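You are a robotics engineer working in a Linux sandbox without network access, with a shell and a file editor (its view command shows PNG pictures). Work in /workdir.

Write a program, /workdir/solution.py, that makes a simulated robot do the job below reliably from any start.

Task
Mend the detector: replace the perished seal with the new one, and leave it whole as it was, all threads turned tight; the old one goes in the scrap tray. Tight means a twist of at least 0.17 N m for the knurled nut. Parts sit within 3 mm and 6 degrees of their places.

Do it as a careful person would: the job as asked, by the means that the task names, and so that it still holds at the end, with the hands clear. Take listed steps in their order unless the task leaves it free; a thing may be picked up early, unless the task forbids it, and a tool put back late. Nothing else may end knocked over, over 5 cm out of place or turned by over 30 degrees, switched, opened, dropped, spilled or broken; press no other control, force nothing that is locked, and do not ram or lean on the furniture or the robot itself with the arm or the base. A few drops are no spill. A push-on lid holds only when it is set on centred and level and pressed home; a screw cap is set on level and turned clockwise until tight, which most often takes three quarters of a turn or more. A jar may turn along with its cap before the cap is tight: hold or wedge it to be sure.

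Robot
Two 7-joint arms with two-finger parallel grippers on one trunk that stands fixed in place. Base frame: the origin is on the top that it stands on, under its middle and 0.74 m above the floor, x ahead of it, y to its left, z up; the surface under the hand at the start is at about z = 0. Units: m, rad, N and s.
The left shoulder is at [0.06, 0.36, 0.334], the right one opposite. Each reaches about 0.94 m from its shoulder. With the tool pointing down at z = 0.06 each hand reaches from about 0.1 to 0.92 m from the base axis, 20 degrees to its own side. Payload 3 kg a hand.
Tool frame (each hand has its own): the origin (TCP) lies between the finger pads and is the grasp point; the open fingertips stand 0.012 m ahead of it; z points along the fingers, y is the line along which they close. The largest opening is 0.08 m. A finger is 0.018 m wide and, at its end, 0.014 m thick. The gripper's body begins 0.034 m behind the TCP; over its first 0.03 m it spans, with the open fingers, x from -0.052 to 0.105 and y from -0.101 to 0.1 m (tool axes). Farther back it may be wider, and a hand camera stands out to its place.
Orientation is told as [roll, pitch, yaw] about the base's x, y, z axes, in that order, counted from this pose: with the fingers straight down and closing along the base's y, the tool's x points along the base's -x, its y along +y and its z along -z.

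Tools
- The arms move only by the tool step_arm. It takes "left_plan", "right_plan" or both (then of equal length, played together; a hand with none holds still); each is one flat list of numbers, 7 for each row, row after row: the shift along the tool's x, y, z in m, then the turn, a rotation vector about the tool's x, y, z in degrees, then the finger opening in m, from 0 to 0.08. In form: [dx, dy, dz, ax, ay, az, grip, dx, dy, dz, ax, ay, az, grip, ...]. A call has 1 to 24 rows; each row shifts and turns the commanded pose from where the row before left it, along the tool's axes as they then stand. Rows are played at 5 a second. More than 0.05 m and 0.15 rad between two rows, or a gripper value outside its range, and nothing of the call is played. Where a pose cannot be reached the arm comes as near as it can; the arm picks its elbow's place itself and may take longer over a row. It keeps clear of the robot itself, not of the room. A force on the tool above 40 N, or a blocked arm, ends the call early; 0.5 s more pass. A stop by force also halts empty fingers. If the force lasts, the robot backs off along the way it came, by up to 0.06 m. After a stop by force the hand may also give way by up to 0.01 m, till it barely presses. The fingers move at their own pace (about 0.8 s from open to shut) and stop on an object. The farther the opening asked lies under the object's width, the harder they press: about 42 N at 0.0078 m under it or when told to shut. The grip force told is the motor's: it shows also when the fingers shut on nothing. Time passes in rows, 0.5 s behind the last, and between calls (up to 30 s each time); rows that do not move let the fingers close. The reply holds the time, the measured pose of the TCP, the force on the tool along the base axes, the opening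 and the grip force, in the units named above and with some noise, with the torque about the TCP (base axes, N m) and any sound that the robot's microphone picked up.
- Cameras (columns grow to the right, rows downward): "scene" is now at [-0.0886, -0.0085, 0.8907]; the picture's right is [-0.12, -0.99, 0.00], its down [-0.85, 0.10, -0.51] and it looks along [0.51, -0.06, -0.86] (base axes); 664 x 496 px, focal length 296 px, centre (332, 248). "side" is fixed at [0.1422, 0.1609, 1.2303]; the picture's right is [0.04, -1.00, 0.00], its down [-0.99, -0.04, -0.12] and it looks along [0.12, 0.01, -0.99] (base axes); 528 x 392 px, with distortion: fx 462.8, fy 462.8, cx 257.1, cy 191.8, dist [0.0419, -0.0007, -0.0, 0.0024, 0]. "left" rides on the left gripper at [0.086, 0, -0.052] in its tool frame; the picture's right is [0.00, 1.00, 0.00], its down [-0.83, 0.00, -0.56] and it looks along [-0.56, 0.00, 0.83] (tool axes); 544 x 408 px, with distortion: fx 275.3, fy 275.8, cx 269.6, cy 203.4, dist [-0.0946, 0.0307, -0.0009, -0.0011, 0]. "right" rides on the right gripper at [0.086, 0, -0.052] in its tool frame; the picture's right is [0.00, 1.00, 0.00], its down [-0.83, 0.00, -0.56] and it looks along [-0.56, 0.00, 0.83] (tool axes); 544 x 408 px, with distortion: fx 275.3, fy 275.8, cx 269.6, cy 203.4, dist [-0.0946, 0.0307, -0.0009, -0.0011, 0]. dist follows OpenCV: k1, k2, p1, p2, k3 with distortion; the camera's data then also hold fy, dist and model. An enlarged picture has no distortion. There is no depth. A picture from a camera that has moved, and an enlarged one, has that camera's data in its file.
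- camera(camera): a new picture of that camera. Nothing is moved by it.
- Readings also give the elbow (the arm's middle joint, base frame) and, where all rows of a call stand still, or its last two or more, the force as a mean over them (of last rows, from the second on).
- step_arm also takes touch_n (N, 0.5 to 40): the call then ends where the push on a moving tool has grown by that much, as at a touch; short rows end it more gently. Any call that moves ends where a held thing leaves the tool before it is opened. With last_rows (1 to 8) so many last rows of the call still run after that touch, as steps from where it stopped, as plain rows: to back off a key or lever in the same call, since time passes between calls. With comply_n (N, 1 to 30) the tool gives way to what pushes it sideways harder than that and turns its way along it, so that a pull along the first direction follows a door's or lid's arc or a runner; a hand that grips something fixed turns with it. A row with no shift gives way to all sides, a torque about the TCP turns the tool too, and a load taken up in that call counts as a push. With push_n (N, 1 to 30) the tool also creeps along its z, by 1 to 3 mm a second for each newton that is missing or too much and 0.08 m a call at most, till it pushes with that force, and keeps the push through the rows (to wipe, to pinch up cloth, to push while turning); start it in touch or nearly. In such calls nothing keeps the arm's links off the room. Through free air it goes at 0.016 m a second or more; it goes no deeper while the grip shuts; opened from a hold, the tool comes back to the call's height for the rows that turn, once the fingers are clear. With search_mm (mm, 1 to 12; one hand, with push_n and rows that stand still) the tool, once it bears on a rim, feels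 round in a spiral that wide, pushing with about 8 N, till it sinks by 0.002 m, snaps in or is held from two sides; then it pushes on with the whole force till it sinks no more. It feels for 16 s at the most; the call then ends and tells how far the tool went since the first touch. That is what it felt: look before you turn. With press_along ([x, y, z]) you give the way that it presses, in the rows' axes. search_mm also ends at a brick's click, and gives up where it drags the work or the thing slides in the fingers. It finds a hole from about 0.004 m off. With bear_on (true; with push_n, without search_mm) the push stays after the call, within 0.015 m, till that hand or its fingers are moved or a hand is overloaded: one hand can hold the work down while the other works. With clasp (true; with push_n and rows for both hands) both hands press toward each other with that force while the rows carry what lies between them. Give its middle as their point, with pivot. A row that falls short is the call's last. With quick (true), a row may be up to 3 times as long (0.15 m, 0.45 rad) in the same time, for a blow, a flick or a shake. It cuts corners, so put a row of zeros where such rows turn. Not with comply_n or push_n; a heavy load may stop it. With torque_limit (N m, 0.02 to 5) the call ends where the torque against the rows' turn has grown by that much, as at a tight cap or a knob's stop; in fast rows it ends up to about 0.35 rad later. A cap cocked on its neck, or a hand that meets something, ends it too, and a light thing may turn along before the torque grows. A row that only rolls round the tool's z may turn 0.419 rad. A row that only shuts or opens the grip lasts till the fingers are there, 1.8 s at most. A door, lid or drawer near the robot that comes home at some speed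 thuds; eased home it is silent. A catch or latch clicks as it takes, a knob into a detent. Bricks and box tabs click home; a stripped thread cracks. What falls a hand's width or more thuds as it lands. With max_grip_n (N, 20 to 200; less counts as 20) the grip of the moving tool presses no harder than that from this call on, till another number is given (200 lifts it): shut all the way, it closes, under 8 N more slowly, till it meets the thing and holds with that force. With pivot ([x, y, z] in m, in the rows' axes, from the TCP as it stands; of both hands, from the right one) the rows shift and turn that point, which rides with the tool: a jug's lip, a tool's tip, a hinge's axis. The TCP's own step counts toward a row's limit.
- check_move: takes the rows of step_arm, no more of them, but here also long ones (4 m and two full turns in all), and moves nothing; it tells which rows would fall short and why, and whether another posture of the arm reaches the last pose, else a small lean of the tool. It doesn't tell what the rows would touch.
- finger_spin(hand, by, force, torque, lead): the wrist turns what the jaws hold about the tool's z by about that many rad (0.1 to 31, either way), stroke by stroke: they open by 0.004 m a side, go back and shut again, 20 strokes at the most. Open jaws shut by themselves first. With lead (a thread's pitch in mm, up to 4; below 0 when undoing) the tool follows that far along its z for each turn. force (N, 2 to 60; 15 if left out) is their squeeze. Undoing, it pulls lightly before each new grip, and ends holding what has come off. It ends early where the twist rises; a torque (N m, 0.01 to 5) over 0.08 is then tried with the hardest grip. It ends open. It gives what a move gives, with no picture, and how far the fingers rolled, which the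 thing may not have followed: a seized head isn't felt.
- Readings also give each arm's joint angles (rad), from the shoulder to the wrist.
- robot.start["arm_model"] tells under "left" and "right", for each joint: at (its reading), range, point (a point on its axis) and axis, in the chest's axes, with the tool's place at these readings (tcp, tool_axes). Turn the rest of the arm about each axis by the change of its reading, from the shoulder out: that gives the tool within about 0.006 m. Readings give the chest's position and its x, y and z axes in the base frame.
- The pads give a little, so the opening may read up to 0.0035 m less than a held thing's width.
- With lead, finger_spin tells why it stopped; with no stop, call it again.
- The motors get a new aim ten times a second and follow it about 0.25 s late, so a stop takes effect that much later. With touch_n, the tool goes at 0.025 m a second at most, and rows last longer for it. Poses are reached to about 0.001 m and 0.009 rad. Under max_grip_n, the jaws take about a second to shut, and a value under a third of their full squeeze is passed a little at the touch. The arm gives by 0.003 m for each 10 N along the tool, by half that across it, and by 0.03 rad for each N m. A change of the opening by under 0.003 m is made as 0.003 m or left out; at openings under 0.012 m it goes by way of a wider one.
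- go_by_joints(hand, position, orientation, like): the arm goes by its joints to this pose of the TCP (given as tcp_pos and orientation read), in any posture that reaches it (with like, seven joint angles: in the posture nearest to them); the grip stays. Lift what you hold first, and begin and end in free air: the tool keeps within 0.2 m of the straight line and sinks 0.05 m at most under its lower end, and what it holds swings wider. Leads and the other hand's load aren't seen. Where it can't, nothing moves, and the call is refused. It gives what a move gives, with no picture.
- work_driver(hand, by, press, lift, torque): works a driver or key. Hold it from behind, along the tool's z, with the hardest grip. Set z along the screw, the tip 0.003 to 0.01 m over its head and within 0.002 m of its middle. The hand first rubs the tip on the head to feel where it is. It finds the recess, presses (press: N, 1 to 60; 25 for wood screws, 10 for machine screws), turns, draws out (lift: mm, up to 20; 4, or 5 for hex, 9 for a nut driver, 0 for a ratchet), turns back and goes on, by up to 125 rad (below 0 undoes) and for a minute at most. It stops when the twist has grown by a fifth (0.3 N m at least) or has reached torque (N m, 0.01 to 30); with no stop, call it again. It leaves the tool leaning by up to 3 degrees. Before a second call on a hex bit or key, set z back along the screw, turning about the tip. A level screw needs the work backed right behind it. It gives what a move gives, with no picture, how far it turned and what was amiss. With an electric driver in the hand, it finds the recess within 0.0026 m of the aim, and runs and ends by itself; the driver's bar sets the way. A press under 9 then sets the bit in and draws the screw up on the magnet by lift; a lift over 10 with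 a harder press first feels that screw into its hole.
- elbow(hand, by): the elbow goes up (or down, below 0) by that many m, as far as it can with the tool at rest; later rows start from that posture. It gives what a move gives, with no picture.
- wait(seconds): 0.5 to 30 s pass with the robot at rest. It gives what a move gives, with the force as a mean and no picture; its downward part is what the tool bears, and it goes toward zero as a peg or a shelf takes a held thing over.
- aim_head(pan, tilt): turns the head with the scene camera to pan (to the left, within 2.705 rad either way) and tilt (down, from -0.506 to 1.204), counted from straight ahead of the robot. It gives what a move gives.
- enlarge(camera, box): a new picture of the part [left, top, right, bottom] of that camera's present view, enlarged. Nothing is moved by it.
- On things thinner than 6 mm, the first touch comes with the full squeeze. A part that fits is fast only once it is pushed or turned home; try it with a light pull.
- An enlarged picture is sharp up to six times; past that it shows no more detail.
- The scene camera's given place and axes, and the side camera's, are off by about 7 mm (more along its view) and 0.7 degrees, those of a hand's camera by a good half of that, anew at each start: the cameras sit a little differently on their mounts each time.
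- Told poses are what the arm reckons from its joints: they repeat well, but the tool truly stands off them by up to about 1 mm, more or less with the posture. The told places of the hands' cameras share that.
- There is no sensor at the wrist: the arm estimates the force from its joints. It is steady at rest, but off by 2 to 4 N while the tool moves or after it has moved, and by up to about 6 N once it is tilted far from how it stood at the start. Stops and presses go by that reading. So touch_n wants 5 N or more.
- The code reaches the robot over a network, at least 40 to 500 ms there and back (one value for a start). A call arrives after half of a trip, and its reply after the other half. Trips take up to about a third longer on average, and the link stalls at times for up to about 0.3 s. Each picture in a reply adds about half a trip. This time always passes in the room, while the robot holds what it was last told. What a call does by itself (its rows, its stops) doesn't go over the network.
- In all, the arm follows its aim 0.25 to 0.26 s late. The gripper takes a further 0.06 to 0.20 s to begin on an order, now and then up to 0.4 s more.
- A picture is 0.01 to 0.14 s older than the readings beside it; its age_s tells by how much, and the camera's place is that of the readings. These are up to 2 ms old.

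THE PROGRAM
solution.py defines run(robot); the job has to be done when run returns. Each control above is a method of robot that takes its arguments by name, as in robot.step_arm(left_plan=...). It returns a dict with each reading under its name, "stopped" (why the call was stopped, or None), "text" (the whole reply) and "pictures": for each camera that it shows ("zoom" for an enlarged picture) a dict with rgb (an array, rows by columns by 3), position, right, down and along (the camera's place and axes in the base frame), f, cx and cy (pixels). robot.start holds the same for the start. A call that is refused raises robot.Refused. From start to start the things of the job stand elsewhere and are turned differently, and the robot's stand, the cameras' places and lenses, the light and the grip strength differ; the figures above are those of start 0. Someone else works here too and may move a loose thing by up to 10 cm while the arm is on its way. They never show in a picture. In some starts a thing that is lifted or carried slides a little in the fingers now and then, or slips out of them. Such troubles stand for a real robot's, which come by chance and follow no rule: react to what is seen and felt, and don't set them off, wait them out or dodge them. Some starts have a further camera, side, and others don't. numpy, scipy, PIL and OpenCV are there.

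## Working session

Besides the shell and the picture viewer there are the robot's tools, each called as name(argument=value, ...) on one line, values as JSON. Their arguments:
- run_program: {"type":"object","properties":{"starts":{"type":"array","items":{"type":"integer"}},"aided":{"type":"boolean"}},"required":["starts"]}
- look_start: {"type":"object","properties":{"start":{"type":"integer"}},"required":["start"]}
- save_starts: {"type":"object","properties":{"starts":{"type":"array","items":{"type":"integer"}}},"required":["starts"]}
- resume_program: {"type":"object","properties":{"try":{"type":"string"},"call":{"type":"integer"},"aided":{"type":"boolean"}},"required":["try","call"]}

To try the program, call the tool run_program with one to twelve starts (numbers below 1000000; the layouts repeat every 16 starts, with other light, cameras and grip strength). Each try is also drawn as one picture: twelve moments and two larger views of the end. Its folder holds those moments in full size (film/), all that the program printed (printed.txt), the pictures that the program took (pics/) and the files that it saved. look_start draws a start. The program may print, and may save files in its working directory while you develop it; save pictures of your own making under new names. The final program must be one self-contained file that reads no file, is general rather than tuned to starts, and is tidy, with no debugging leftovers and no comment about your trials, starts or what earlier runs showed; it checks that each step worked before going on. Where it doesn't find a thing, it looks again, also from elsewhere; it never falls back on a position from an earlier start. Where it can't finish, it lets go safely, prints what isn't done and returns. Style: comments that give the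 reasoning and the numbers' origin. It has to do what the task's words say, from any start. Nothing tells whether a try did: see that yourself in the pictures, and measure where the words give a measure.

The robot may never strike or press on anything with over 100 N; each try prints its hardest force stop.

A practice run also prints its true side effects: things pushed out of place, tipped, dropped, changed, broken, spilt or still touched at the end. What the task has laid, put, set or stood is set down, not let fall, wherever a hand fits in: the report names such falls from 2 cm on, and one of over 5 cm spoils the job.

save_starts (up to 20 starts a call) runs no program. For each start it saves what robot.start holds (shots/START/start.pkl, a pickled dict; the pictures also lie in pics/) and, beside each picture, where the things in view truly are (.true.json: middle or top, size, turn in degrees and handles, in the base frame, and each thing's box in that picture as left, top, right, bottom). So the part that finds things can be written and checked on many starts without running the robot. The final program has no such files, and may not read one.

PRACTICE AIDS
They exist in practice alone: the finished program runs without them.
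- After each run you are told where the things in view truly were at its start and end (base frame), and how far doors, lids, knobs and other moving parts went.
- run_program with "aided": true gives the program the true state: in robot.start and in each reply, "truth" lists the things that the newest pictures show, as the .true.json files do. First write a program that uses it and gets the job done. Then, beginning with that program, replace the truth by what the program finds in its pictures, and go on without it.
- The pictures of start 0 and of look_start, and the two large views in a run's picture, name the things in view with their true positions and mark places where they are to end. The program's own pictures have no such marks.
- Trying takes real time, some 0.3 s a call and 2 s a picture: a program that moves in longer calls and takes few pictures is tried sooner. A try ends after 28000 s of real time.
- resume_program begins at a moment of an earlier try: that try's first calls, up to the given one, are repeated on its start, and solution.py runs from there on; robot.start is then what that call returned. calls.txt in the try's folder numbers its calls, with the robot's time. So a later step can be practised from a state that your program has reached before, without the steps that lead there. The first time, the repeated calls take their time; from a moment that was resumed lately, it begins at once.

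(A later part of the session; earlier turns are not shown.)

```bash
cd /workdir && cat src/c_moving.py
```

```text
# ---------------------------------------------------------------------------- moving

SHOULDER = np.array([0.06, -0.36, 0.0])     # the right arm's first axis
CEILING = 0.36                              # a TCP this high clears all, with the tube in hand


class Trouble(Exception):
    """A step did not go as it should."""


class OutOfReach(Trouble):
    """The arm cannot get to a place, or there is no room for the hand."""


class Slipped(Trouble):
    """The held thing has left the fingers."""


@dataclass
class Pose:
    place: np.ndarray
    yaw: float                  # counted on past a full turn, as the wrist winds
    pitch: float = 0.0
    roll: float = 0.0

    @property
    def axes(self):
        return turned(self.roll, self.pitch, self.yaw) @ DOWNWARD

    def at(self, z):
        return Pose(at_height(self.place, z), self.yaw, self.pitch, self.roll)

    def raised(self, by):
        return self.at(self.place[2] + by)

    @property
    def angles(self):
        return np.array([self.yaw, self.pitch, self.roll])

    def mixed(self, other, share):
        return Pose(self.place + share * (other.place - self.place),
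                    *(self.angles + share * (other.angles - self.angles)))

    def towards(self, other, step, turn):
        """Evenly spaced poses on the way to another, that one included."""
        count = 1 + int(max(np.linalg.norm(other.place - self.place) / step,
                            np.abs(other.angles - self.angles).sum() / turn))
        return [self.mixed(other, (i + 1) / count) for i in range(count)]


def easy_yaw(place):
    """The yaw in the middle of the last joint's range (-209 to 119) with the hand upright."""
    return np.degrees(np.arctan2(place[1] - SHOULDER[1], place[0] - SHOULDER[0])) + 45


def box_points(xs, ys, zs, gap=0.014):
    sides = [np.linspace(a, b, 2 + int(abs(b - a) / gap)) for a, b in (xs, ys, zs)]
    points = np.stack(np.meshgrid(*sides), axis=-1).reshape(-1, 3)
    return points[((points == points.min(0)) | (points == points.max(0))).any(axis=1)]


def finger_points(opening, side):
    """One finger in the tool's axes: its pad, and its shank, which bends outward."""
    return [box_points((-0.0105, 0.0105), side * (opening / 2 + np.array(ys)), zs)
            for ys, zs in (((-0.001, 0.015), (0.013, -0.010)), ((0.003, 0.027), (-0.010, -0.040)))]


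# The hand behind the fingers in the tool's axes: palm, the box on its back, the camera's
# bar and the last link. Only the faces towards the work are needed.
HAND = np.concatenate([box_points((-0.031, 0.031), (-0.101, 0.101), (-0.034, -0.047)),
                       box_points((-0.053, -0.040), (-0.035, 0.035), (-0.049, -0.086)),
                       box_points((0.040, 0.105), (-0.022, 0.022), (-0.034, -0.047)),
                       box_points((-0.044, 0.044), (-0.044, 0.044), (-0.108, -0.220), 0.03)])


def hand_points(pose, opening):
    """Points on the hand and wrist in the base frame."""
    local = np.concatenate([HAND] + finger_points(opening, 1) + finger_points(opening, -1))
    # The wrist's housing (radius 0.05) sits 0.207 behind the TCP, 0.088 towards the arm.
    along = pose.axes[:, 2]
    back = pose.place - 0.207 * along
    arm = at_height(SHOULDER, back[2]) - back
    arm -= (arm @ along) * along
    housing = back + 0.088 * arm / (np.linalg.norm(arm) + 1e-9)
    return np.concatenate([local @ pose.axes.T + pose.place,
                           housing + box_points((-0.045, 0.045), (-0.045, 0.045), (-0.048, -0.048), 0.025)])


def row_between(last, pose, opening):
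    """The row from one pose to the next, and the pose that it really ends at: the robot
    rounds each shift to 0.1 mm, which would add up over many rows."""
    shift = np.round(last.axes.T @ (pose.place - last.place), 4)
    spin = Rotation.from_matrix(last.axes.T @ pose.axes).as_rotvec(degrees=True)
    return [*shift, *spin, opening], Pose(last.place + last.axes @ shift, *pose.angles)


class Hand:
    """The right hand, moved by poses in the base frame."""

    def __init__(self, robot):
        self.robot = robot
        self.adopt(robot.start)
        self.opening = min(self.width, 0.08)    # as last asked

    def adopt(self, reply):
        """Count on from the measured pose; the last joint tells which turn the yaw is on."""
        self.now = reply
        place = np.array(reply["right_tcp_pos"])
        self.aim = Pose(place, easy_yaw(place) - 45 - np.degrees(reply["right_joint angles"][6]))
        self.aim = self.pose                    # the commanded pose, which rows count from

    @property
    def pose(self):
        roll, pitch, yaw = np.degrees(self.now["right_orientation"])
        return Pose(np.array(self.now["right_tcp_pos"], float), nearest_angle(yaw, self.aim.yaw), pitch, roll)

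    @property
    def width(self):
        return self.now["right_grip_width"]

    @property
    def grips(self):
        """Whether something is between the pads: empty jaws read 0.1 N, a soft seal 3 N."""
        return self.now["right_grip_force"] > 1.2 and self.width > 0.005

    def rows(self, poses, step, turn):
        """The rows that lead through these poses, each with the pose that it ends at."""
        rows, last = [], self.aim
        for goal in poses:
            for pose in last.towards(goal, step, turn):
                rows.append(row_between(last, pose, self.opening))
                last = rows[-1][1]
        return rows

    def play(self, rows, **limits):
        """Play rows; False if a stop that was asked for ended them."""
        for first in range(0, len(rows), 24):
            part = rows[first:first + 24]
            self.now = self.robot.step_arm(
                right_plan=[float(v) for row, _ in part for v in row], **limits)
            stopped = self.now["stopped"]
            if stopped or "out of reach" in self.now["text"]:
                self.aim = self.aim.mixed(part[-1][1], 0.5)     # tells which turn the yaw is on
                self.aim = self.pose
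                if stopped and "left the" in stopped:
                    if not self.grips or self.now["right_grip_force"] > 15:
                        raise Slipped("a part has slipped out of the fingers")
                    # A seal that gives way is taken for a loss, and the jaws halt short of
                    # or past their aim. Opening them again, however little, would drop it.
                    self.opening = min(self.opening, self.width)
                if stopped and limits and "passed its limit" not in stopped:
                    return False
                raise Trouble(stopped or "a pose was out of reach")
            self.aim = part[-1][1]
        # Each move ends some 0.5 mm off at random: heed only a part of that, to stop drift.
        # Further off, something has pushed the hand, and the robot counts on from there.
        pushed = np.linalg.norm(self.aim.place - self.pose.place) > 0.0013
        self.aim = self.aim.mixed(self.pose, 1.0 if pushed else 0.3)
        return True

    def go(self, *poses, step=0.04, touch=None):
        """Move through these poses by so much a row; False if a touch (N) ended it."""
        return self.play(self.rows(poses, step, 8.0), **({"touch_n": touch} if touch else {}))

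    def settle(self, pose):
        """Go to a pose, and once or twice more if it is missed by more than the usual."""
        for _ in range(3):
            self.go(pose, step=0.015)
            miss = Rotation.from_matrix(self.pose.axes.T @ pose.axes).magnitude()
            if np.linalg.norm(self.pose.place - pose.place) < 0.0008 and miss < np.radians(0.7):
                return

    def feel(self, pose, step=0.005, touch=7):
        """Go up or down to a pose unless something is met; gives how far short it ends.
        The force estimate wanders by 4 N, so a touch counts only if it comes twice at one height."""
        short = np.inf
        while not self.go(pose, step=step, touch=touch):
            before, short = short, abs(self.pose.place[2] - pose.place[2])
            if short > before - 0.001:
                return short
            step = min(step, 0.002)
        return 0.0

    def feel_in(self):
        """Press a held part that bears on a rim and circle till it sinks onto its peg."""
        self.play(2 * [([0] * 6 + [self.opening], self.aim)], push_n=8, search_mm=4)
        self.aim = self.pose

    def jaws(self, opening):
        self.opening = opening
        self.play([([0] * 6 + [opening], self.aim)])

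    def twist(self, strokes, pace=24.0):
        """For each (opening, angle, rise): set the jaws, then roll anticlockwise and rise."""
        rows, last, goal = [], self.aim, self.aim
        for opening, angle, rise in strokes:
            count = int(np.ceil(abs(angle) / pace))
            rows.append(([0] * 6 + [opening], last))
            for _ in range(count):
                goal = Pose(goal.place + rise / count * UP, goal.yaw + angle / count, goal.pitch, goal.roll)
                rows.append(row_between(last, goal, opening))
                last = rows[-1][1]
            self.opening = opening
        self.play(rows)

    def let_twist_go(self, opening):
        """Open the jaws; gives the twist (N m) that they held against a clockwise turn. The
        estimate's error changes only when the arm moves, so it drops out of this difference."""
        held = self.now["right_moment"][2]
        self.jaws(opening)
        return held - self.now["right_moment"][2]

    def can_reach(self, poses):
        plan = [float(v) for row, _ in self.rows(poses, 1.0, 80.0) for v in row]
        try:
            return "fall short" not in self.robot.check_move(right_plan=plan)["text"]
        except self.robot.Refused:
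            return False

    def unwind(self):
        """From high up, go by the joints to an easy posture: elbow up, every joint mid-range."""
        place = np.array([0.35, -0.05, CEILING])
        bearing = np.radians(easy_yaw(place) - 45)
        self.adopt(self.robot.go_by_joints(
            hand="right", position=place.tolist(), orientation=[0.0, 0.0, float(np.radians(easy_yaw(place)))],
            like=[float(bearing - 0.5), -0.2, 0.5, 2.4, 0.1, 1.0, -0.8]))


def park_left_arm(robot, work):
    """Swing the idle arm out to the left, with its shoulder's housing square to the work:
    pointing at it, the housing is in the right wrist's way."""
    model = robot.start["arm_model"]["left"]
    shoulder = model["point"][0]
    bearing = np.arctan2(work[1] - shoulder[1], work[0] - shoulder[0])
    joints = [-bearing, -0.25, bearing - 0.55, 1.8, 0.0, 1.3, 0.0]
    turn, shift = np.eye(3), np.zeros(3)
    for angle, at, axis, point in zip(joints, model["at"], model["axis"], model["point"]):
        step = Rotation.from_rotvec(np.array(axis) * (angle - at)).as_matrix()
        turn, shift = turn @ step, shift + turn @ (point - step @ point)
    chest = np.array(robot.start["chest axes"]).T
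    place = chest @ (turn @ model["tcp"] + shift) + robot.start["chest position"]
    axes = chest @ turn @ np.array(model["tool_axes"]).T
    robot.go_by_joints(hand="left", position=place.tolist(), like=[float(j) for j in joints],
                       orientation=Rotation.from_matrix(axes @ DOWNWARD).as_euler("xyz").tolist())


# -------------------------------------------------------------------- room for the hand

def block_gap(points, place, yaw, half_length, half_width, radius, top):
    """The points' distances from a block with rounded corners that stands on the table."""
    offset = points - place
    level = np.hypot(np.maximum(abs(offset @ heading(yaw)) - half_length, 0),
                     np.maximum(abs(offset @ heading(yaw + 90)) - half_width, 0))
    return np.hypot(np.maximum(level - radius, 0), np.maximum(points[..., 2] - top, 0))


def thing_gap(points, thing):
    if thing.kind is DETECTOR:      # base plate, hose barbs, body, float and the two studs
        blocks = [(0, 0.085, 0.055, 0, 0.005), (0, 0.085, 0.008, 0, 0.032),
                  (0, 0.058, 0.030, 0, 0.042), (0, 0, 0, 0.020, FLOAT_TOP),
                  (STUD, 0, 0, 0.005, STUD_TOP), (-STUD, 0, 0, 0.005, STUD_TOP)]
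    elif thing.kind is HEAD:        # plate and boss
        blocks = [(0, 0.054, 0.026, 0, 0.012), (0, 0, 0, 0.013, HEAD.height)]
    elif thing.kind is TRAY:
        blocks = [(0, 0.070, 0.055, 0, TRAY.height)]
    else:
        blocks = [(0, 0, 0, thing.kind.radius, thing.kind.height)]
    return np.min([block_gap(points, thing.place + x * heading(thing.yaw), thing.yaw, a, b, r,
                             thing.place[2] + top) for x, a, b, r, top in blocks], axis=0)


class Top:
    """Which part of the table is bare. All else on it, apart from the job's own things, is
    taken to be as tall as the leaflet's stand. Beyond its edge there may be a wall."""
    CENTRE, HALF, CELL, TALL = np.array([0.35, 0.0, 0.0]), 0.6, 0.005, 0.27

    def __init__(self):
        self.points = grid(self.CENTRE, self.HALF, self.CELL, 0)
        self.bare = np.zeros(self.points.shape[:2], bool)
        self.from_taken = self.middle = np.zeros(self.bare.shape, np.float32)

    def add(self, view):
        pixels = view.pixel(self.points)
        self.bare |= sample(view.colour("table") * view.open, pixels) > 0.5

    def measure(self, things):
        """Work out the distances; the things' own ground and what they hide count as bare."""
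        for thing in things:
            self.bare |= thing_gap(self.points, thing) < 0.03
        taken = cv2.morphologyEx((~self.bare).astype(np.uint8), cv2.MORPH_OPEN, np.ones((4, 4)))
        self.from_taken = cv2.distanceTransform(1 - taken, cv2.DIST_L2, 5) * self.CELL
        # The table is the hull of the largest broad patch: other things may have its colour.
        patches, _ = cv2.findContours((self.from_taken > 0.05).astype(np.uint8),
                                      cv2.RETR_EXTERNAL, cv2.CHAIN_APPROX_SIMPLE)
        hull = cv2.fillConvexPoly(0 * taken, cv2.convexHull(max(patches, key=cv2.contourArea)), 1)
        self.middle = (cv2.distanceTransform(hull, cv2.DIST_L2, 5) * self.CELL > 0.06).astype(np.float32)

    def cells(self, points):
        return (points[..., :2] - self.CENTRE[:2] + self.HALF) / self.CELL

    def gap(self, points):
        return np.hypot(sample(self.from_taken, self.cells(points)),
                        np.maximum(points[..., 2] - self.TALL, 0))

    def inland(self, points):
        """Whether the hand, 0.11 in radius, can turn over these points within the table's edge."""
        return sample(self.middle, self.cells(points)) > 0.5
```

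```bash
cd /workdir && sed -n 1,430p src/d_job.py
```

```text
# --------------------------------------------------------------------------- the job

HIGH = 0.31             # from here the hand's camera sees the work and all round it
ABOVE = 0.215           # the TCP where the fingertips clear the whole detector by 0.018
HOVER = 0.045           # the TCP over a thing's top for a close look, as in the calibration
STROKE = 110.0          # the most a finger can sweep round a nut without meeting the boss
PITCH = 0.001           # of the thread
THREAD = 0.006          # how far a nut runs; above that it rests loose on the stud's plain tip
NUT_FREE = 0.033        # jaws 4 mm off the nut a side, so that they never drag it back
TIGHT = 0.19            # N m: the 0.17 that is asked, and the spread of the robot's estimate
SIDEWAYS = 74.0         # the hand's pitch at the perished seal: any steeper, the palm meets the float
ASLANT = (-15.0, 25.0, 42.0)    # pitches at a thing that is too near another for the upright hand
LEANING = 45.0          # its pitch when it lays that seal down: any flatter, the palm meets the tray
TIPPING = (-22.0, 48.0)  # the pitches at which the camera's bar and the palm just clear the table


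def grasp_pose(kind, place, yaw, pitch=0.0):
    """The hand round a thing at this place. A leaning finger's corner is 0.015 under the TCP."""
    return Pose(place + max(kind.hold_z, 0.0165 if abs(pitch) > 5 else 0) * UP, yaw, pitch)


@dataclass
class Hold:
    """A part in the fingers, and how it was when they shut on it."""
    thing: Thing
    pose: Pose
    width: float


class Job:
    def __init__(self, robot):
        self.robot, self.hand, self.top = robot, Hand(robot), Top()
        self.mounts = {"right": np.zeros(6), "scene": np.zeros(6)}
        self.shifts = {"right": np.zeros(3), "scene": np.zeros(3)}
        self.tables = {}
        self.scene = None
        self.hold = None
        self.retries = 0        # of the present step
        self.kept_free = np.zeros((0, 3))
        self.detector = Thing("detector", DETECTOR)
        self.nuts = [Thing("knurled nut", NUT), Thing("knurled nut", NUT)]
        self.head, self.tube = Thing("vent head", HEAD), Thing("sight tube", TUBE)
        self.old_seal, self.new_seal = Thing("perished seal", OLD_SEAL), Thing("new seal", NEW_SEAL)
        self.tray = Thing("scrap tray", TRAY)
        self.things = []        # those whose places are known

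    def others(self, *left_out):
        return [t for t in self.things if t not in left_out and not (self.hold and t is self.hold.thing)]

    # ------------------------------------------------------------------ looking

    def look(self, camera="right", at=None, half=0.0):
        """A picture: the whole view, or enlarged on a ball of this radius round a place."""
        lens = self.robot.start["pictures"][camera]
        rows, columns = lens["rgb"].shape[:2]
        box, pose = [0, 0, columns, rows], self.hand.pose
        if at is not None:
            if camera == "right":       # the camera's place on the hand, from the description
                offset = (at - pose.place) @ pose.axes - [0.086, 0, -0.052]
                local = np.array([[0, 1, 0], [-0.83, 0, -0.56], [-0.56, 0, 0.83]]) @ offset
            else:
                local = self.scene.axes @ (at - self.scene.place)
            middle = np.array([lens["cx"], lens["cy"]]) + lens["f"] * local[:2] / local[2]
            size = np.array([columns, rows]) * np.clip(2 * half * lens["f"] / local[2] / rows, 0.2, 1)
            corner = np.clip(middle - size / 2, 0, [columns, rows] - size)
            box = [int(v) for v in (*corner, *(corner + size))]
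        view = View(self.robot.enlarge(camera=camera, box=box)["pictures"]["zoom"], self.tables.get(camera))
        view.set_mount(self.mounts[camera], self.shifts[camera])
        if camera == "right":
            for piece in finger_points(self.hand.width, 1) + finger_points(self.hand.width, -1):
                view.hide(piece @ pose.axes.T + pose.place)
        if view.table is None:
            view.learn_table()
            self.tables[camera] = view.table
        return view

    def look_over_table(self, pan=0.0, tilt=1.1):
        self.robot.aim_head(pan=pan, tilt=tilt)
        self.scene = self.look("scene")
        return self.look("scene", Top.CENTRE, 0.42)

    def candidates(self, view, thing, near, reach):
        """Where this picture may show the thing, leaving out the lines of sight that meet another."""
        # The base plate makes half a tray, but so does a tray that a held seal hides.
        least = 0.8 if thing.kind is TRAY and self.hold is None else 0.4
        others = self.others(thing, self.old_seal if thing is self.tray else self.tray)

        def in_the_clear(seen):
            top = seen.place + seen.kind.face_z * UP
            sight = np.linspace(top, view.place, 200)
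            return all(thing_gap(sight, other).min() > 0 for other in others)

        return [c for c in view.spot(thing.kind, near, reach) if c.score > least and in_the_clear(c)]

    def notice_moves(self):
        """Follow the loose things that someone has moved; True if there were any. A thing
        counts as moved if its place shows bare table and its like stands near by."""
        view, moved = self.look(), False
        for thing in self.others(self.detector):
            if thing.place[2] > 0:
                continue
            found = self.candidates(view, thing, thing.place, 0.13)
            nearest = min(found, key=lambda c: apart(c.place, thing.place), default=None)
            if nearest is None or apart(nearest.place, thing.place) < 0.015:
                continue
            face = thing.face_points()
            face = face[thing_gap(face, nearest) > 0.004]
            note("moved?", thing.name, thing.place, nearest.place, nearest.score, len(face) and view.share("table", face))
            if len(face) and view.share("table", face) > 0.7:
                self.put_at(thing, nearest)
                moved = True
        return moved

    def put_at(self, thing, seen):
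        if thing is self.tray and self.old_seal.place[2] == TRAY_FLOOR:
            self.old_seal.place = at_height(seen.place, TRAY_FLOOR)
        # The head looks the same both ways round: take it to have turned the least.
        thing.yaw = nearest_angle(seen.yaw, thing.yaw, 180) if thing is self.head else seen.yaw
        thing.place, thing.kind = seen.place, seen.kind

    def close_look(self, thing):
        """From over where the thing should be, measure where it is; False if not there."""
        for _ in range(3):
            top, pose = thing.place + thing.kind.height * UP, self.hand.pose
            if self.room(top[None], thing, self.tray) <= 0.005:
                return False            # something else stands there
            if apart(pose.place, top) > 0.004 or abs(pose.pitch) > 5:
                pose = self.come_over(lambda: self.best_grasp(thing))
                top = thing.place + thing.kind.height * UP
            # Leaning back, the camera hangs lower and would see the top too flat.
            self.hand.go(pose.at(top[2] + HOVER * (2 if pose.pitch < -5 else 1)), step=0.03)
            view = self.look(at=top, half=thing.kind.radius + 0.035)
            refine = view.refine_nut if thing in self.nuts else view.refine
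            found = [refine(seen) for seen in self.candidates(view, thing, thing.place, 0.05)]
            note("close", thing.name, thing.place, [(f.place, f.yaw, f.score, "OVER" if f.kind is NUT_OVER else "SIDE" if f.kind is NUT_ON_SIDE else "") for f in sorted(found, key=lambda f: -f.score)[:3]])
            best = max(found, key=lambda f: f.score, default=None)
            if best is None or best.score < 0.35:
                return False
            off = apart(best.place, thing.place)
            self.put_at(thing, best)
            if off < 0.008:
                return True
        return False

    def search(self, thing, check):
        """Look for a thing from above its last place, then from all over the table, and
        run the check on each likely place until one holds."""
        last = thing.place.copy()
        stations = [last] + [np.array([x, y, 0]) for x, y in
                             ((0.3, 0.1), (0.3, -0.15), (0.45, -0.1), (0.45, 0.1), (0.25, 0.3))]
        tried = []
        for station in filter(self.top.inland, stations):
            for side in (-90, 90):
                pose = Pose(at_height(station, HIGH), easy_yaw(station) + side)
                if not self.hand.can_reach([self.hand.pose.at(HIGH), pose]):
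                    continue
                self.travel(pose)
                found = self.candidates(self.look(), thing, station, 0.4)
                found += self.candidates(self.look_over_table(), thing, Top.CENTRE, 0.5)
                note("search", thing.name, [(f.place, f.score) for f in found])
                for guess in sorted(found, key=lambda c: apart(c.place, last) - c.score)[:3]:
                    if any(apart(guess.place, place) < 0.015 for place in tried):
                        continue
                    tried.append(guess.place)
                    self.put_at(thing, guess)
                    with contextlib.suppress(OutOfReach):
                        if check(thing):
                            return
                    thing.place = last
        raise Trouble(f"the {thing.name} is not to be found")

    def find(self, thing):
        if not self.close_look(thing):
            self.search(thing, self.close_look)

    def sits(self, thing, least=0.3):
        """Whether a look from above shows the part at its place in the detector. The view is
        slanted, so a part that stands too high seems to stand aside."""
        pose = self.hand.pose
        self.travel(pose.at(ABOVE) if apart(pose.place, thing.home) < 0.004
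                    else Pose(at_height(thing.home, ABOVE), self.detector.yaw))
        view = self.look(at=thing.home + thing.kind.face_z * UP, half=thing.kind.radius + 0.02)
        seen = view.refine(Thing(thing.name, thing.kind, thing.home, self.detector.yaw))
        share = view.share(thing.kind.colour, seen.face_points())
        note("sits", thing.name, (seen.place - thing.home) * 1000, seen.yaw - self.detector.yaw, seen.score, share)
        return seen.score > least and share > 0.3 and apart(seen.place, thing.home) < 0.003

    def survey(self):
        """Find the detector, calibrate the hand's camera on it and map the table."""
        self.things = []
        for pan, tilt in ((0.0, 1.1), (0.5, 1.0), (-0.5, 1.0), (0.0, 0.8)):
            found = [c for c in self.look_over_table(pan, tilt).spot(DETECTOR, Top.CENTRE, 0.5) if c.score > 0.5]
            if found:
                break
        else:
            raise Trouble("the detector is not to be found")
        rough = found[0]
        rough.yaw = nearest_angle(rough.yaw, easy_yaw(rough.place), 180)
        park_left_arm(self.robot, rough.place)
        scene = self.look_over_table(pan, tilt)
        seen_from_head = scene.refine(rough)

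        over = Pose(at_height(rough.place, HIGH), rough.yaw - 90)
        self.hand.go(over.at(max(HIGH, self.hand.pose.place[2])), over)
        wide = [self.look()]
        found = wide[0].spot(DETECTOR, rough.place, 0.05)
        if not found:
            raise Trouble("the hand's camera does not see the detector")
        rough.place = found[0].place
        nuts = rough.place + (NUT.seat + NUT.height) * UP
        close = [self.look(at=nuts, half=0.05)]
        for z, side in ((0.218, -90), (0.218, -35), (0.218, 35), (0.218, 90), (HIGH, 90)):
            self.hand.go(Pose(at_height(rough.place, z), rough.yaw + side))
            close.append(self.look(at=nuts, half=0.055))
        wide.append(self.look())
        self.mounts["right"], centre, yaw, misfit = calibrate(close, rough)
        note("calib", self.mounts["right"] * 1000, centre, yaw, misfit)
        if misfit > 2:
            raise Trouble("the pictures of the detector do not agree")
        self.set_detector(centre, yaw)
        # The head camera is off by much the same shift all over the table.
        self.shifts["scene"] += centre - seen_from_head.place
        for view, camera in ((scene, "scene"), (wide[0], "right"), (wide[1], "right")):
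            view.set_mount(self.mounts[camera], self.shifts[camera])
            self.top.add(view)

        self.things = [self.detector, self.head, self.tube, self.old_seal, *self.nuts]
        self.top.measure(self.things)
        for thing in (self.new_seal, self.tray):
            found = [c for view in (scene, *wide) for c in self.candidates(view, thing, Top.CENTRE, 0.5)]
            if found:
                self.put_at(thing, max(found, key=lambda c: c.score))
            else:
                thing.place = centre.copy()
                self.search(thing, lambda _: True)
            self.things.append(thing)
            note("found", thing.name, thing.place, thing.yaw)
        self.top.measure(self.things)

    def set_detector(self, centre, yaw):
        self.detector.place, self.detector.yaw, self.head.yaw = centre, yaw, yaw
        for part, along in ((self.nuts[0], -STUD), (self.nuts[1], STUD), (self.head, 0),
                            (self.tube, 0), (self.old_seal, 0)):
            part.place = part.home = centre + along * heading(yaw) + part.kind.seat * UP
        self.new_seal.home = self.old_seal.home

    # ----------------------------------------------------------------- planning

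    def room(self, points, *left_out):
        """The least distance from these points (last two axes) to anything on the table."""
        gaps = [thing_gap(points, t) for t in self.others(*left_out)] + [self.top.gap(points) + 0.005]
        return np.min(gaps, axis=0).min(axis=-1)

    def first_in_reach(self, poses, what, way=lambda pose: [pose.at(ABOVE)]):
        start = self.hand.pose
        for pose in poses[:40]:
            if self.hand.can_reach([start.at(max(ABOVE, start.place[2])), *way(pose), pose]):
                return pose
        raise OutOfReach(f"{what} is out of reach")

    def best_grasp(self, thing, tip=False):
        """The grasp with room enough round the hand and the least turning. The hand leans
        only to get at a thing in a tight place, or to tip a fallen nut towards its hub."""
        kind, easy = thing.kind, easy_yaw(thing.place)
        yaws = (easy + np.arange(-135, 136, 15) if kind.round
                else nearest_angle(thing.yaw, easy) + np.array([0, -180, 180]))
        choices = []
        for yaw in yaws[abs(yaws - easy) < 140]:
            flipped = not kind.round and abs(nearest_angle(yaw, thing.yaw) - thing.yaw) > 90
            for pitch in ((0, *ASLANT) if not tip else TIPPING if kind.round else [TIPPING[int(flipped)]]):
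                pose = grasp_pose(kind, thing.place, yaw, pitch)
                room = self.room(hand_points(pose, kind.opening), thing, self.tray if thing.kind.radius < 0.02 else None)
                if room > 0.001:
                    choices.append((min(room, 0.025) - 2e-5 * abs(yaw - self.hand.aim.yaw)
                                    - 0.017 * (pitch != 0) - 0.018 * (flipped and kind is HEAD), pose))
        return self.first_in_reach([pose for _, pose in sorted(choices, key=lambda c: -c[0])], f"the {thing.name}")

    def between_studs(self, z):
        """The upright hand over the float. Its palm and camera bar pass the studs only at
        32 to 50 degrees off their line."""
        side = 39 if self.hand.aim.yaw > self.detector.yaw + 5 else -39
        return Pose(at_height(self.detector.place, z), self.detector.yaw + side)

    def laying_pose(self, place, yaw):
        """The pose in which the held thing just stands on this place."""
        kind, pitch = self.hold.thing.kind, self.hold.pose.pitch
        if pitch > SIDEWAYS - 5:
            # The perished seal hangs by 29 degrees from the leaning hand, ahead of the TCP.
            return Pose(place + 0.008 * heading(yaw) + 0.028 * UP, yaw, LEANING)
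        pitch = min((0, *ASLANT, *TIPPING), key=lambda planned: abs(planned - pitch))
        if pitch in TIPPING:
            pitch = sum(TIPPING) - pitch    # tipped by 70 degrees, a nut falls the other 20
        return grasp_pose(kind, place, yaw, pitch)

    def parking_pose(self):
        """Where to stand the held thing: near the detector, out of the way of later steps."""
        kind = self.hold.thing.kind
        spots = grid(self.detector.place, 0.45, 0.025, 0).reshape(-1, 3)
        # A fallen nut needs room all round for the leaning hand that is to tip it.
        spots = spots[self.room(spots[:, None]) > (0.12 if kind in FALLEN else kind.radius + 0.025)]
        free = np.array([block_gap(self.kept_free, s, 0, 0, 0, kind.radius, kind.height).min() for s in spots])
        # Close to its own shoulder the arm is folded up; past the detector it leans over it.
        from_shoulder = np.linalg.norm(spots - SHOULDER, axis=1)
        cost = (np.linalg.norm(spots - self.detector.place, axis=1) + 20 * np.maximum(0.03 - free, 0)
                + 0.3 * ~self.top.inland(spots)
                + 2 * np.maximum(0.33 - from_shoulder, 0)
                + 2 * np.maximum(from_shoulder - apart(self.detector.place, SHOULDER), 0))
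        choices = []
        for i in np.argsort(cost)[:80]:
            for side in (0, -30, 30, -60, 60, -90, 90):
                pose = self.laying_pose(spots[i], easy_yaw(spots[i]) + side)
                tight = max(0.03 - self.room(hand_points(pose, kind.opening)), 0)
                choices.append((cost[i] + 10 * tight + 3e-4 * abs(pose.yaw - self.hand.aim.yaw), pose))
        return self.first_in_reach([pose for _, pose in sorted(choices, key=lambda c: c[0])], "every free place")

    def sideways_grasp(self):
        """The nearly level grasp of the seal on its seat. The hand comes in 38 degrees off
        the studs' line, where the fingers pass on both sides of one stud, and stays 0.012
        short of the axis, since its palm meets that stud at 0.010."""
        poses = []
        for way in self.detector.yaw + np.array([38, -38, 142, -142]):
            place = at_height(self.detector.place - 0.012 * heading(way), 0.0552)
            poses += [Pose(place, nearest_angle(way - 180, easy_yaw(place)), SIDEWAYS)]

        def worth(pose):
            room = self.room(hand_points(pose, OLD_SEAL.opening), *[t for t in self.things if t is not self.tray])
            note("worth", pose.yaw, room)
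            # Pointing away from the shoulder, a little to the left, suits the wrist best.
            return min(room, 0.012) - 5e-5 * abs(nearest_angle(pose.yaw + 180 - easy_yaw(pose.place), 0))

        return self.first_in_reach(sorted(poses, key=worth, reverse=True), "the perished seal",
                                   lambda pose: [self.upright(pose), pose.at(0.225)])

    @staticmethod
    def upright(pose):
        """The pose over the studs from which the hand tilts to this one: tilting uses up
        some of the last joint's range."""
        yaw = pose.yaw + np.clip(easy_yaw(pose.place) - pose.yaw, -70, 70)
        return Pose(at_height(pose.place, 0.225), yaw)

    def tray_pose(self):
        """Where the hand lays the seal in the tray, along one of the tray's sides."""
        yaws = nearest_angle(self.tray.yaw, self.hand.aim.yaw, 90) + np.arange(-180, 181, 90)
        poses = [self.laying_pose(at_height(self.tray.place, TRAY_FLOOR), yaw) for yaw in yaws]

        def worth(pose):
            return (min(self.room(hand_points(pose, 0.058), self.tray), 0.02)
                    - 3e-5 * abs(pose.yaw - self.hand.aim.yaw))

        return self.first_in_reach(sorted(poses, key=worth, reverse=True), "the scrap tray")

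    def keep_room(self):
        """Note where the hand will be for the seals, so that nothing is parked there."""
        tray = [Pose(at_height(self.tray.place, 0.032), self.tray.yaw + turn, LEANING) for turn in (0, 90, 180, 270)]
        self.kept_free = np.concatenate(
            [hand_points(self.sideways_grasp(), 0.08), hand_points(self.best_grasp(self.new_seal), 0.08)]
            + [hand_points(pose, 0.06) for pose in tray])

    # ----------------------------------------------------------------- handling

    def travel(self, goal):
        """Go up, across and down to a pose, no higher than it takes to clear everything."""
        start = self.hand.pose

        def gaps(pose):
            points = hand_points(pose, self.hand.opening)
            if self.hold:
                kind = self.hold.thing.kind
                foot = circle(kind.radius, -kind.hold_z - 0.005, count=12)[:, 0] + pose.place
                points = np.concatenate([points, foot])
            return np.array([min(thing_gap(points, t).min() for t in self.others()), self.top.gap(points).min()])

        if apart(start.place, goal.place) > 0.01 or abs(start.angles - goal.angles).max() > 5:
            lowest = max(start.place[2], goal.place[2])
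            for z in np.arange(lowest, max(lowest, CEILING) + 0.001, 0.01):
                way = np.array([gaps(p) for p in [start.at(z)] + start.at(z).towards(goal.at(z), 0.015, 10)])
                # Things that are only guessed to be tall may stand as near as at the ends.
                if way[:, 0].min() > 0.014 and way[:, 1].min() >= min(0.015, way[0, 1], way[-1, 1]):
                    break
            if z > start.place[2] + 0.002:
                self.hand.go(start.at(z))
            if z > goal.place[2] + 0.002:
                self.hand.go(goal.at(z))
        self.hand.go(goal, step=0.03)

    def come_over(self, plan):
        """Go high over a planned pose and look round; plan anew if things have been moved."""
        for _ in range(3):
            pose = plan()
            self.travel(pose.at(ABOVE + 0.01))
            if not self.notice_moves():
                break
        return pose

    def holds(self, kind):
        least = kind.width - (0.012 if kind.soft else 0.003)
        return self.hand.grips and least < self.hand.width < kind.width + 0.003

    def slide_in_hand(self):
        """How far the held part has slid down in the fingers, to about a millimetre."""
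        kind, pose = self.hold.thing.kind, self.hand.pose
        view = self.look(at=pose.place, half=kind.radius + 0.015)
        view.open[:] = 1                # the fingers are beside the part, not in front of it
        offsets, score = view.fit(kind.edges, pose.place - (kind.hold_z + 0.003) * UP, pose.axes @ DOWNWARD,
                                  [0, 0, 0.008, 0, 0, 0])
        note("depth", self.hold.thing.name, 3 - offsets[2] * 1000, score)
        return 0.003 - offsets[2] if score > 0.25 else 0.0

    def take_hold(self, thing):
        if not self.holds(thing.kind):
            raise Trouble(f"the fingers did not get the {thing.name}")
        self.hold = Hold(thing, self.hand.pose, self.hand.width)

    def check_hold(self):
        """After a slip the jaws may shut on something else, such as the tube's gasket alone."""
        kind = self.hold.thing.kind
        if not self.holds(kind) or not kind.soft and abs(self.hand.width - self.hold.width) > 0.001:
            raise Slipped(f"the {self.hold.thing.name} has slipped")

    def grasp(self, thing, pose):
        """From above: down round the thing, shut on it and lift it off what it stands on."""
        hand, kind = self.hand, thing.kind
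        over = pose.at(thing.place[2] + kind.height + 0.02)
        hand.opening = kind.opening
        self.travel(over.at(np.clip(hand.pose.place[2], over.place[2], over.place[2] + 0.025)))
        hand.settle(over)
        # A part that has fallen back may hang high on the detector: then the palm meets it.
        if hand.feel(pose) > 0.003 and not thing.on_detector:
            raise Trouble(f"the fingers met something on the way down to the {thing.name}")
```

```bash
cd /workdir && sed -n 431,844p src/d_job.py
```

```text
        hand.jaws(kind.shut)
        self.take_hold(thing)
        if hand.feel(pose.at(hand.pose.place[2] + 0.035), touch=15) > 0.003:
            raise Slipped(f"the {thing.name} does not come up")
        self.check_hold()

    def let_go(self, place, opening=None):
        thing, self.hold = self.hold.thing, None
        self.hand.jaws(opening or thing.kind.opening)
        thing.place, thing.yaw = place, self.hand.pose.yaw

    def lower(self, pose):
        """Bring the held part straight down until it bears, slowly over the last 8 mm;
        gives how far that is above the pose."""
        if not self.hand.feel(pose.raised(0.008)):
            self.hand.go(pose.raised(-0.005), step=0.0012, touch=6)
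            if self.hand.pose.place[2] > pose.place[2] + 0.002:
                self.hand.feel(pose.raised(-0.005), step=0.0012)
        note("above", self.hold.thing.name, self.hand.pose.place[2] - pose.place[2])
        return self.hand.pose.place[2] - pose.place[2]

    def park(self):
        """Stand the held part on a free place."""
        thing, pose = self.hold.thing, self.come_over(self.parking_pose)
        note("park", thing.name, pose.place, pose.yaw)
        self.hand.go(pose.raised(0.04), step=0.03)
        self.check_hold()
        if self.lower(pose) > 0.016:
            raise Trouble(f"the {thing.name} met something on its way to the table")
        self.let_go(at_height(pose.place, 0))
        self.hand.go(pose.at(thing.kind.height + HOVER), step=0.02)

    def put_on(self, pose, feel_from):
        """Carry the held part over its pose on the detector and lower it until it bears there."""
        hand, thing = self.hand, self.hold.thing
        self.travel(pose.at(max(ABOVE, STUD_TOP + thing.kind.hold_z + 0.02)))
        self.check_hold()
        pose = pose.raised(self.slide_in_hand())
        hand.settle(pose.raised(feel_from))
        if self.lower(pose) > 0.003:
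            hand.feel_in()
        self.check_hold()
        note("seated", thing.name, hand.pose.place - pose.place)
        return hand.pose.place[2] < pose.place[2] + 0.004

    def recover(self, trouble):
        """After a trouble: put back what has slipped, rise and take an easy posture."""
        hand = self.hand
        if self.hold and (isinstance(trouble, Slipped) or not self.holds(self.hold.thing.kind)):
            thing, taken, here = self.hold.thing, self.hold.pose, hand.pose
            in_place = apart(here.place, taken.place) < 0.005
            if in_place and hand.grips and here.pitch < SIDEWAYS - 5:
                with contextlib.suppress(Slipped):
                    hand.feel(taken, step=0.002)
            if in_place or not hand.grips:
                # It has fallen straight down: onto its seat if over that, else to the table.
                over_home = apart(here.place, thing.home) < 0.016
                self.let_go(thing.place if in_place else thing.home if over_home else at_height(here.place, 0))
        if self.hold is None and hand.grips:
            hand.jaws(min(hand.width + 0.015, 0.08))
        if hand.pose.place[2] < ABOVE and hand.feel(hand.pose.at(ABOVE), touch=15):
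            raise Trouble("the hand is caught")
        with contextlib.suppress(Trouble):      # as high as the arm gets
            hand.go(hand.pose.at(CEILING))
        hand.unwind()

    # --------------------------------------------------------------------- nuts

    def round_nut(self, nut, z):
        """Bring the open jaws down round a nut on its stud, square to the head's boss."""
        hand, pose = self.hand, Pose(at_height(nut.home, z), self.detector.yaw)
        hand.opening = NUT.opening
        self.travel(pose.at(ABOVE))
        hand.settle(pose.at(0.195))
        if hand.feel(pose) > 0.002:
            raise Trouble("the fingers met something on the way down to a nut")
        hand.opening = NUT_FREE
        return pose

    def aside(self, pose, angle):
        return Pose(pose.place, self.detector.yaw + angle)

    def feel_studs(self):
        """The camera is off by 1 to 2 mm, too much for turning a nut. Jaws that shut on a
        fixed nut draw the hand to its middle: twice, crosswise, that gives its place to 0.2 mm."""
        studs = []
        for nut in self.nuts[::-1]:
            pose, across, distances = self.round_nut(nut, NUT.seat + NUT.hold_z + 0.001), [], []
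            for angle in (45, -45):
                self.hand.go(self.aside(pose, angle))
                self.hand.jaws(NUT.shut)
                if not self.holds(NUT):
                    raise Trouble("a nut is not where it was seen")
                across.append(self.hand.pose.axes[:2, 1])
                distances.append(across[-1] @ self.hand.pose.place[:2])
                self.hand.jaws(NUT_FREE)
            studs.insert(0, at_height(np.linalg.solve(across, distances), 0))
            self.hand.go(self.hand.pose.at(ABOVE), step=0.02)
        centre, line = (studs[0] + studs[1]) / 2, studs[1] - studs[0]
        note("felt", centre * 1000, np.linalg.norm(line) * 1000, np.degrees(np.arctan2(line[1], line[0])))
        if abs(np.linalg.norm(line) - 2 * STUD) > 0.002 or apart(centre, self.detector.place) > 0.005:
            raise Trouble("the studs do not feel to be where they were seen")
        self.shifts["right"] += centre - self.detector.place
        self.set_detector(centre, nearest_angle(np.degrees(np.arctan2(line[1], line[0])), self.detector.yaw))
        self.keep_room()

    def spin_nut(self, way, strokes, lead=PITCH, shut=NUT.shut):
        """Strokes of grip, turn, open and turn back (way 1 undoes), following the thread."""
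        self.hand.twist(strokes * [(shut, way * STROKE, way * lead * STROKE / 360),
                                   (NUT_FREE, -way * STROKE, 0)])

    def unscrew(self, nut):
        """Run a nut off its thread and lift it; a light pull tells whether it is free."""
        hand = self.hand
        pose = self.round_nut(nut, nut.place[2] + NUT.hold_z)
        hand.go(self.aside(pose, -STROKE / 2))
        hand.jaws(NUT.shut)
        if not self.holds(NUT):
            nut.place = at_height(nut.place, 0)
            raise Trouble("a nut is no longer on its stud")
        loose = nut.home + THREAD * UP
        if nut.place[2] < loose[2]:
            self.spin_nut(1, 1, shut=0.0)       # the hardest grip breaks it loose
            self.spin_nut(1, round(THREAD / PITCH * 360 / STROKE) - 1)
        nut.place = loose
        for _ in range(8):
            hand.go(Pose(loose + NUT.hold_z * UP, self.detector.yaw - STROKE / 2))
            self.spin_nut(1, 1, lead=0)
            hand.twist([(NUT.shut, STROKE, 0)])
            self.take_hold(nut)
            if not hand.feel(self.hold.pose.raised(0.012), step=0.002, touch=8):
                hand.go(hand.pose.at(ABOVE), step=0.005, touch=15)
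                return self.check_hold()
            note("still on")
            hand.go(self.hold.pose, step=0.002, touch=7)
            self.let_go(loose, NUT_FREE)
        raise Trouble("a nut does not come off")

    def screw_on(self, nut):
        """Set the held nut on its stud and run it down to a turn short of the head, which
        would tilt if one nut were tight before the other is on."""
        hand, loose = self.hand, nut.home + THREAD * UP
        if not self.put_on(grasp_pose(NUT, loose, self.detector.yaw + STROKE / 2), 0.016):
            # A nut that cannot be lifted again has caught the thread, wherever the hand is.
            if not hand.feel(hand.pose.raised(0.012), step=0.002, touch=8):
                raise Trouble("a nut does not go onto its stud")
        hand.twist([(NUT.shut, -STROKE, 0)])
        self.let_go(nut.home, NUT_FREE)
        hand.go(Pose(loose + NUT.hold_z * UP, self.detector.yaw + STROKE / 2))
        self.spin_nut(-1, 17)

    def run_down(self, nut):
        """Turn a nut the rest of the way onto the head, where the twist rises from nothing.
        Slowly, since pads that skid fast over the knurl jolt the hand."""
        pose = self.round_nut(nut, NUT.seat + NUT.hold_z)
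        for _ in range(12):
            self.hand.go(self.aside(pose, STROKE / 2))
            self.hand.twist([(NUT.shut, -STROKE, 0)], pace=5)
            twist = self.hand.let_twist_go(NUT_FREE)
            note("snug", twist)
            if twist > 0.06:
                return

    def tighten(self, nut):
        """Turn a nut with the hardest grip until the pads skid, then measure the twist that
        it holds. That rises and falls with each rib of the knurl, so try at several angles."""
        hand = self.hand
        self.fit(nut)
        for _ in range(4):
            pose = self.round_nut(nut, NUT.seat + NUT.hold_z)
            hand.go(self.aside(pose, 50))
            hand.twist([(0.0, -100, 0), (NUT_FREE, 100, 0)], pace=6)
            for _ in range(8):
                hand.twist([(0.0, -12, 0)], pace=4)
                twist = hand.let_twist_go(NUT_FREE)
                note("twist", twist)
                if twist >= TIGHT and self.sits(nut):
                    return
            self.run_down(nut)
        raise Trouble("a nut does not get tight")

    # -------------------------------------------------------------------- steps

    def seat_pose(self, thing):
        """The hand round the head or the tube in the whole detector."""
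        if thing is self.tube:
            return self.between_studs(TUBE.seat + TUBE.hold_z)
        return grasp_pose(HEAD, thing.home, self.detector.yaw)

    def take_off(self, thing):
        """Take a part off the detector and see that it stands upright on the table."""
        if thing.on_detector and not self.hold:
            if thing in self.nuts:
                self.unscrew(thing)
            else:
                try:
                    self.grasp(thing, self.seat_pose(thing))
                except Trouble:
                    if not self.hold and not self.hand.grips and self.hand.opening == thing.kind.shut:
                        thing.place = at_height(thing.place, 0)
                    raise
        for _ in range(6):
            if self.hold:
                self.park()
            self.find(thing)
            pose = self.best_grasp(thing)
            if thing.kind in FALLEN:
                with contextlib.suppress(OutOfReach):   # then it is first moved as it lies
                    pose = self.best_grasp(thing, tip=True)
            elif pose.pitch == 0:
                return pose
            self.grasp(thing, pose)
        raise Trouble(f"the {thing.name} cannot be stood upright in a free place")

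    def fit(self, thing):
        """Put a part in its place and see that it sits there. One that sits badly goes back
        to the table for a fresh grasp."""
        if thing.on_detector and not self.hold and self.sits(thing):
            return
        self.grasp(thing, self.take_off(thing))
        if thing in self.nuts:
            self.screw_on(thing)
        else:
            # The descent is felt from just over the studs: the palm's for the tube, the plate's for the head.
            if not self.put_on(self.seat_pose(thing), 0.06 if thing is self.tube else 0.033):
                raise Trouble(f"the {thing.name} does not go home")
            self.let_go(thing.home)
        if not self.sits(thing):
            raise Trouble(f"the {thing.name} does not sit at its place")

    def clear_way(self, points):
        """Stand elsewhere what is loose on the table and near these points of the hand."""
        self.kept_free = np.concatenate([self.kept_free, points])
        for thing in self.others(self.detector, self.tray):
            if not thing.on_detector and thing_gap(points, thing).min() < 0.01:
                note("in the way", thing.name)
                self.grasp(thing, self.take_off(thing))
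                self.take_off(thing)

    def come_down_over_float(self):
        """Go down with the upright hand until the palm is just over the float's top."""
        hand, pose = self.hand, self.between_studs(0.0712)
        self.travel(pose.at(ABOVE))
        hand.settle(pose.at(0.195))
        blocked = hand.feel(pose.at(0.135))
        if self.hold:
            self.check_hold()
        if blocked or hand.feel(pose.at(0.085), step=0.003):
            raise Trouble("the hand met something on the way down to the seal's seat")
        hand.go(pose, step=0.002)
        return pose

    def lift_old_seal(self):
        hand = self.hand
        hand.opening = OLD_SEAL.opening
        if self.retries:                # if it has fallen back onto the float, the palm pushes it on
            hand.go(self.come_down_over_float().at(ABOVE), step=0.02)
        self.come_over(lambda: self.upright(self.sideways_grasp()))
        grasp = self.sideways_grasp()
        self.clear_way(hand_points(grasp, OLD_SEAL.opening))
        hand.opening = OLD_SEAL.opening
        self.travel(self.upright(grasp))
        if self.retries % 2:            # cocked on the spigot's rim, it is gripped 0.007 higher
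            grasp = grasp.raised(0.007)
        note("sideways", grasp.place, grasp.yaw)
        hand.go(grasp.at(0.225))
        hand.settle(grasp.at(0.195))
        # Down to 0.060 the fingers' lower edges still overlap the seal by 3 mm.
        if hand.feel(grasp.at(0.075)) or hand.feel(grasp, step=0.002) > 0.0045:
            raise Trouble("the hand met something on the way down to the perished seal")
        hand.jaws(OLD_SEAL.shut)
        if hand.width < 0.046:          # the bare spigot is 0.040 wide, the seal on it 0.051
            self.old_seal.place = at_height(self.old_seal.place, 0)
            raise Trouble("the perished seal is no longer on its seat")
        self.hold = Hold(self.old_seal, hand.pose, hand.width)
        if hand.feel(grasp.at(0.09), step=0.004, touch=15) or hand.width < 0.046:
            raise Slipped("the perished seal does not come up")
        hand.feel(grasp.at(0.13), step=0.002, touch=15)     # off the float it goes oval at once
        self.check_hold()
        hand.go(grasp.at(0.225), step=0.01)
        self.check_hold()

    def see_tray(self, tray):
        view = self.look()
        found = [view.refine(c) for c in self.candidates(view, tray, tray.place, 0.15)]
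        note("tray", tray.place, [(f.place, f.yaw, f.score) for f in found])
        if found:
            self.put_at(tray, found[0])
        return bool(found)

    def scrap_old_seal(self):
        hand, seal = self.hand, self.old_seal
        if self.hold and self.hold.thing is not seal:
            self.take_off(self.hold.thing)
        if not self.hold and seal.on_detector:
            self.lift_old_seal()
        elif not self.hold and seal.place[2] == 0:
            self.grasp(seal, self.take_off(seal))
        if self.hold:
            for _ in range(3):
                pose, expected = self.come_over(self.tray_pose), self.tray.place
                hand.go(pose.at(0.13), step=0.03)
                if not self.see_tray(self.tray):
                    self.search(self.tray, self.see_tray)
                elif apart(self.tray.place, expected) < 0.012:
                    break
            pose = self.tray_pose()
            hand.go(pose.at(0.13), pose.raised(0.028), step=0.02)
            self.check_hold()
            if hand.feel(pose, step=0.003) > 0.01:
                raise Trouble("the hand met something on the way down to the tray")
            self.let_go(at_height(self.tray.place, TRAY_FLOOR), 0.058)
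            hand.go(pose.at(0.13), step=0.02)
        else:
            self.travel(Pose(at_height(self.tray.place, 0.16), easy_yaw(self.tray.place)))
        view = self.look()
        found = [view.refine(c) for c in view.spot(OLD_SEAL, self.tray.place, 0.12, TRAY_FLOOR)]
        note("in tray", [(f.place, f.score, view.share("grey", circle(0.035, 0)[:, 0] + f.place)) for f in found])
        if not any(f.score > 0.4 and view.share("grey", circle(0.035, 0)[:, 0] + f.place) > 0.5 for f in found):
            seal.place = at_height(seal.place, 0)
            raise Trouble("the perished seal is not to be seen in the tray")
        # The hand is righted over the detector: near its own shoulder the arm has no room for it.
        self.travel(Pose(at_height(self.detector.place, 0.24), easy_yaw(self.detector.place) - 45))

    def fit_new_seal(self):
        """The palm meets the float at 0.070, with the seal 0.003 past the spigot's rim. From
        there the spigot guides it the last 0.015."""
        hand, seal = self.hand, self.new_seal
        if self.hold or not seal.on_detector:
            self.grasp(seal, self.take_off(seal))
        elif self.sits(seal, 0.5):
            return
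        else:
            hand.opening = 0.06         # it hangs on the rim: take it again from there
        pose = self.come_down_over_float()
        if not self.hold:
            hand.jaws(NEW_SEAL.shut)
            self.hold = Hold(seal, pose, hand.width)
        if hand.width < 0.046:          # on the float it is round again and forces the jaws open
            self.let_go(at_height(seal.home, 0), 0.06)
            raise Trouble("the new seal is not on the float")
        # With under 1 mm of play, one side may rest on the rim: sway it until that side is off.
        along, across = 0.003 * heading(pose.yaw), 0.0012 * heading(pose.yaw + 90)
        for off in (-along, across, along, -across, 0):
            hand.go(Pose(pose.place + off, pose.yaw), step=0.001, touch=10)
        self.let_go(seal.home, 0.06)
        hand.go(pose.at(ABOVE), step=0.02)
        if not self.sits(seal, 0.5):
            raise Trouble("the new seal does not lie on its seat")

    def finish(self):
        if not self.sits(self.head):
            raise Trouble("the vent head does not sit at its place")
        self.hand.go(self.hand.pose.at(HIGH), step=0.03)

    def steps(self):
        first, second = self.nuts
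        return [("finding the things", self.survey),
                ("feeling for the studs", self.feel_studs),
                ("first nut off", lambda: self.take_off(first)),
                ("second nut off", lambda: self.take_off(second)),
                ("vent head off", lambda: self.take_off(self.head)),
                ("sight tube off", lambda: self.take_off(self.tube)),
                ("perished seal into the scrap tray", self.scrap_old_seal),
                ("new seal on", self.fit_new_seal),
                ("sight tube on", lambda: self.fit(self.tube)),
                ("vent head on", lambda: self.fit(self.head)),
                ("second nut on", lambda: self.fit(second)),
                ("first nut on", lambda: self.fit(first)),
                ("first nut snug", lambda: self.run_down(first)),
                ("second nut snug", lambda: self.run_down(second)),
                ("second nut tight", lambda: self.tighten(second)),
                ("first nut tight", lambda: self.tighten(first)),
                ("last look", self.finish)]

    def attempt(self, what, step):
        """Run a step, and again from where things then are if it goes wrong."""
        for self.retries in range(5):
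            try:
                note("STEP", what)
                step()
                return True
            except (Trouble, self.robot.Refused) as trouble:
                print(f"{what}: {trouble}")
                note("TROUBLE", trouble)
                self.look()
                with contextlib.suppress(Trouble, self.robot.Refused):
                    self.recover(trouble)
        return False

    def give_up(self):
        """Set down what is held and keep the hand clear."""
        with contextlib.suppress(Trouble, self.robot.Refused):
            if self.hold:
                self.park()
            self.hand.go(self.hand.pose.at(HIGH), step=0.02, touch=15)


def run(robot):
    job, undone = Job(robot), []
    steps = job.steps()
    for index, (what, step) in enumerate(steps):
        if job.attempt(what, step):
            continue
        job.give_up()
        if step == job.scrap_old_seal and not job.old_seal.on_detector:
            undone.append(what)         # the detector can be made whole all the same
        else:
            undone += [later for later, _ in steps[index:]]
            break
    if undone:
        print("Not done:", ", ".join(undone))
    else:
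        print("Done: the new seal is in, the perished one in the scrap tray, and both nuts are tight.")
```

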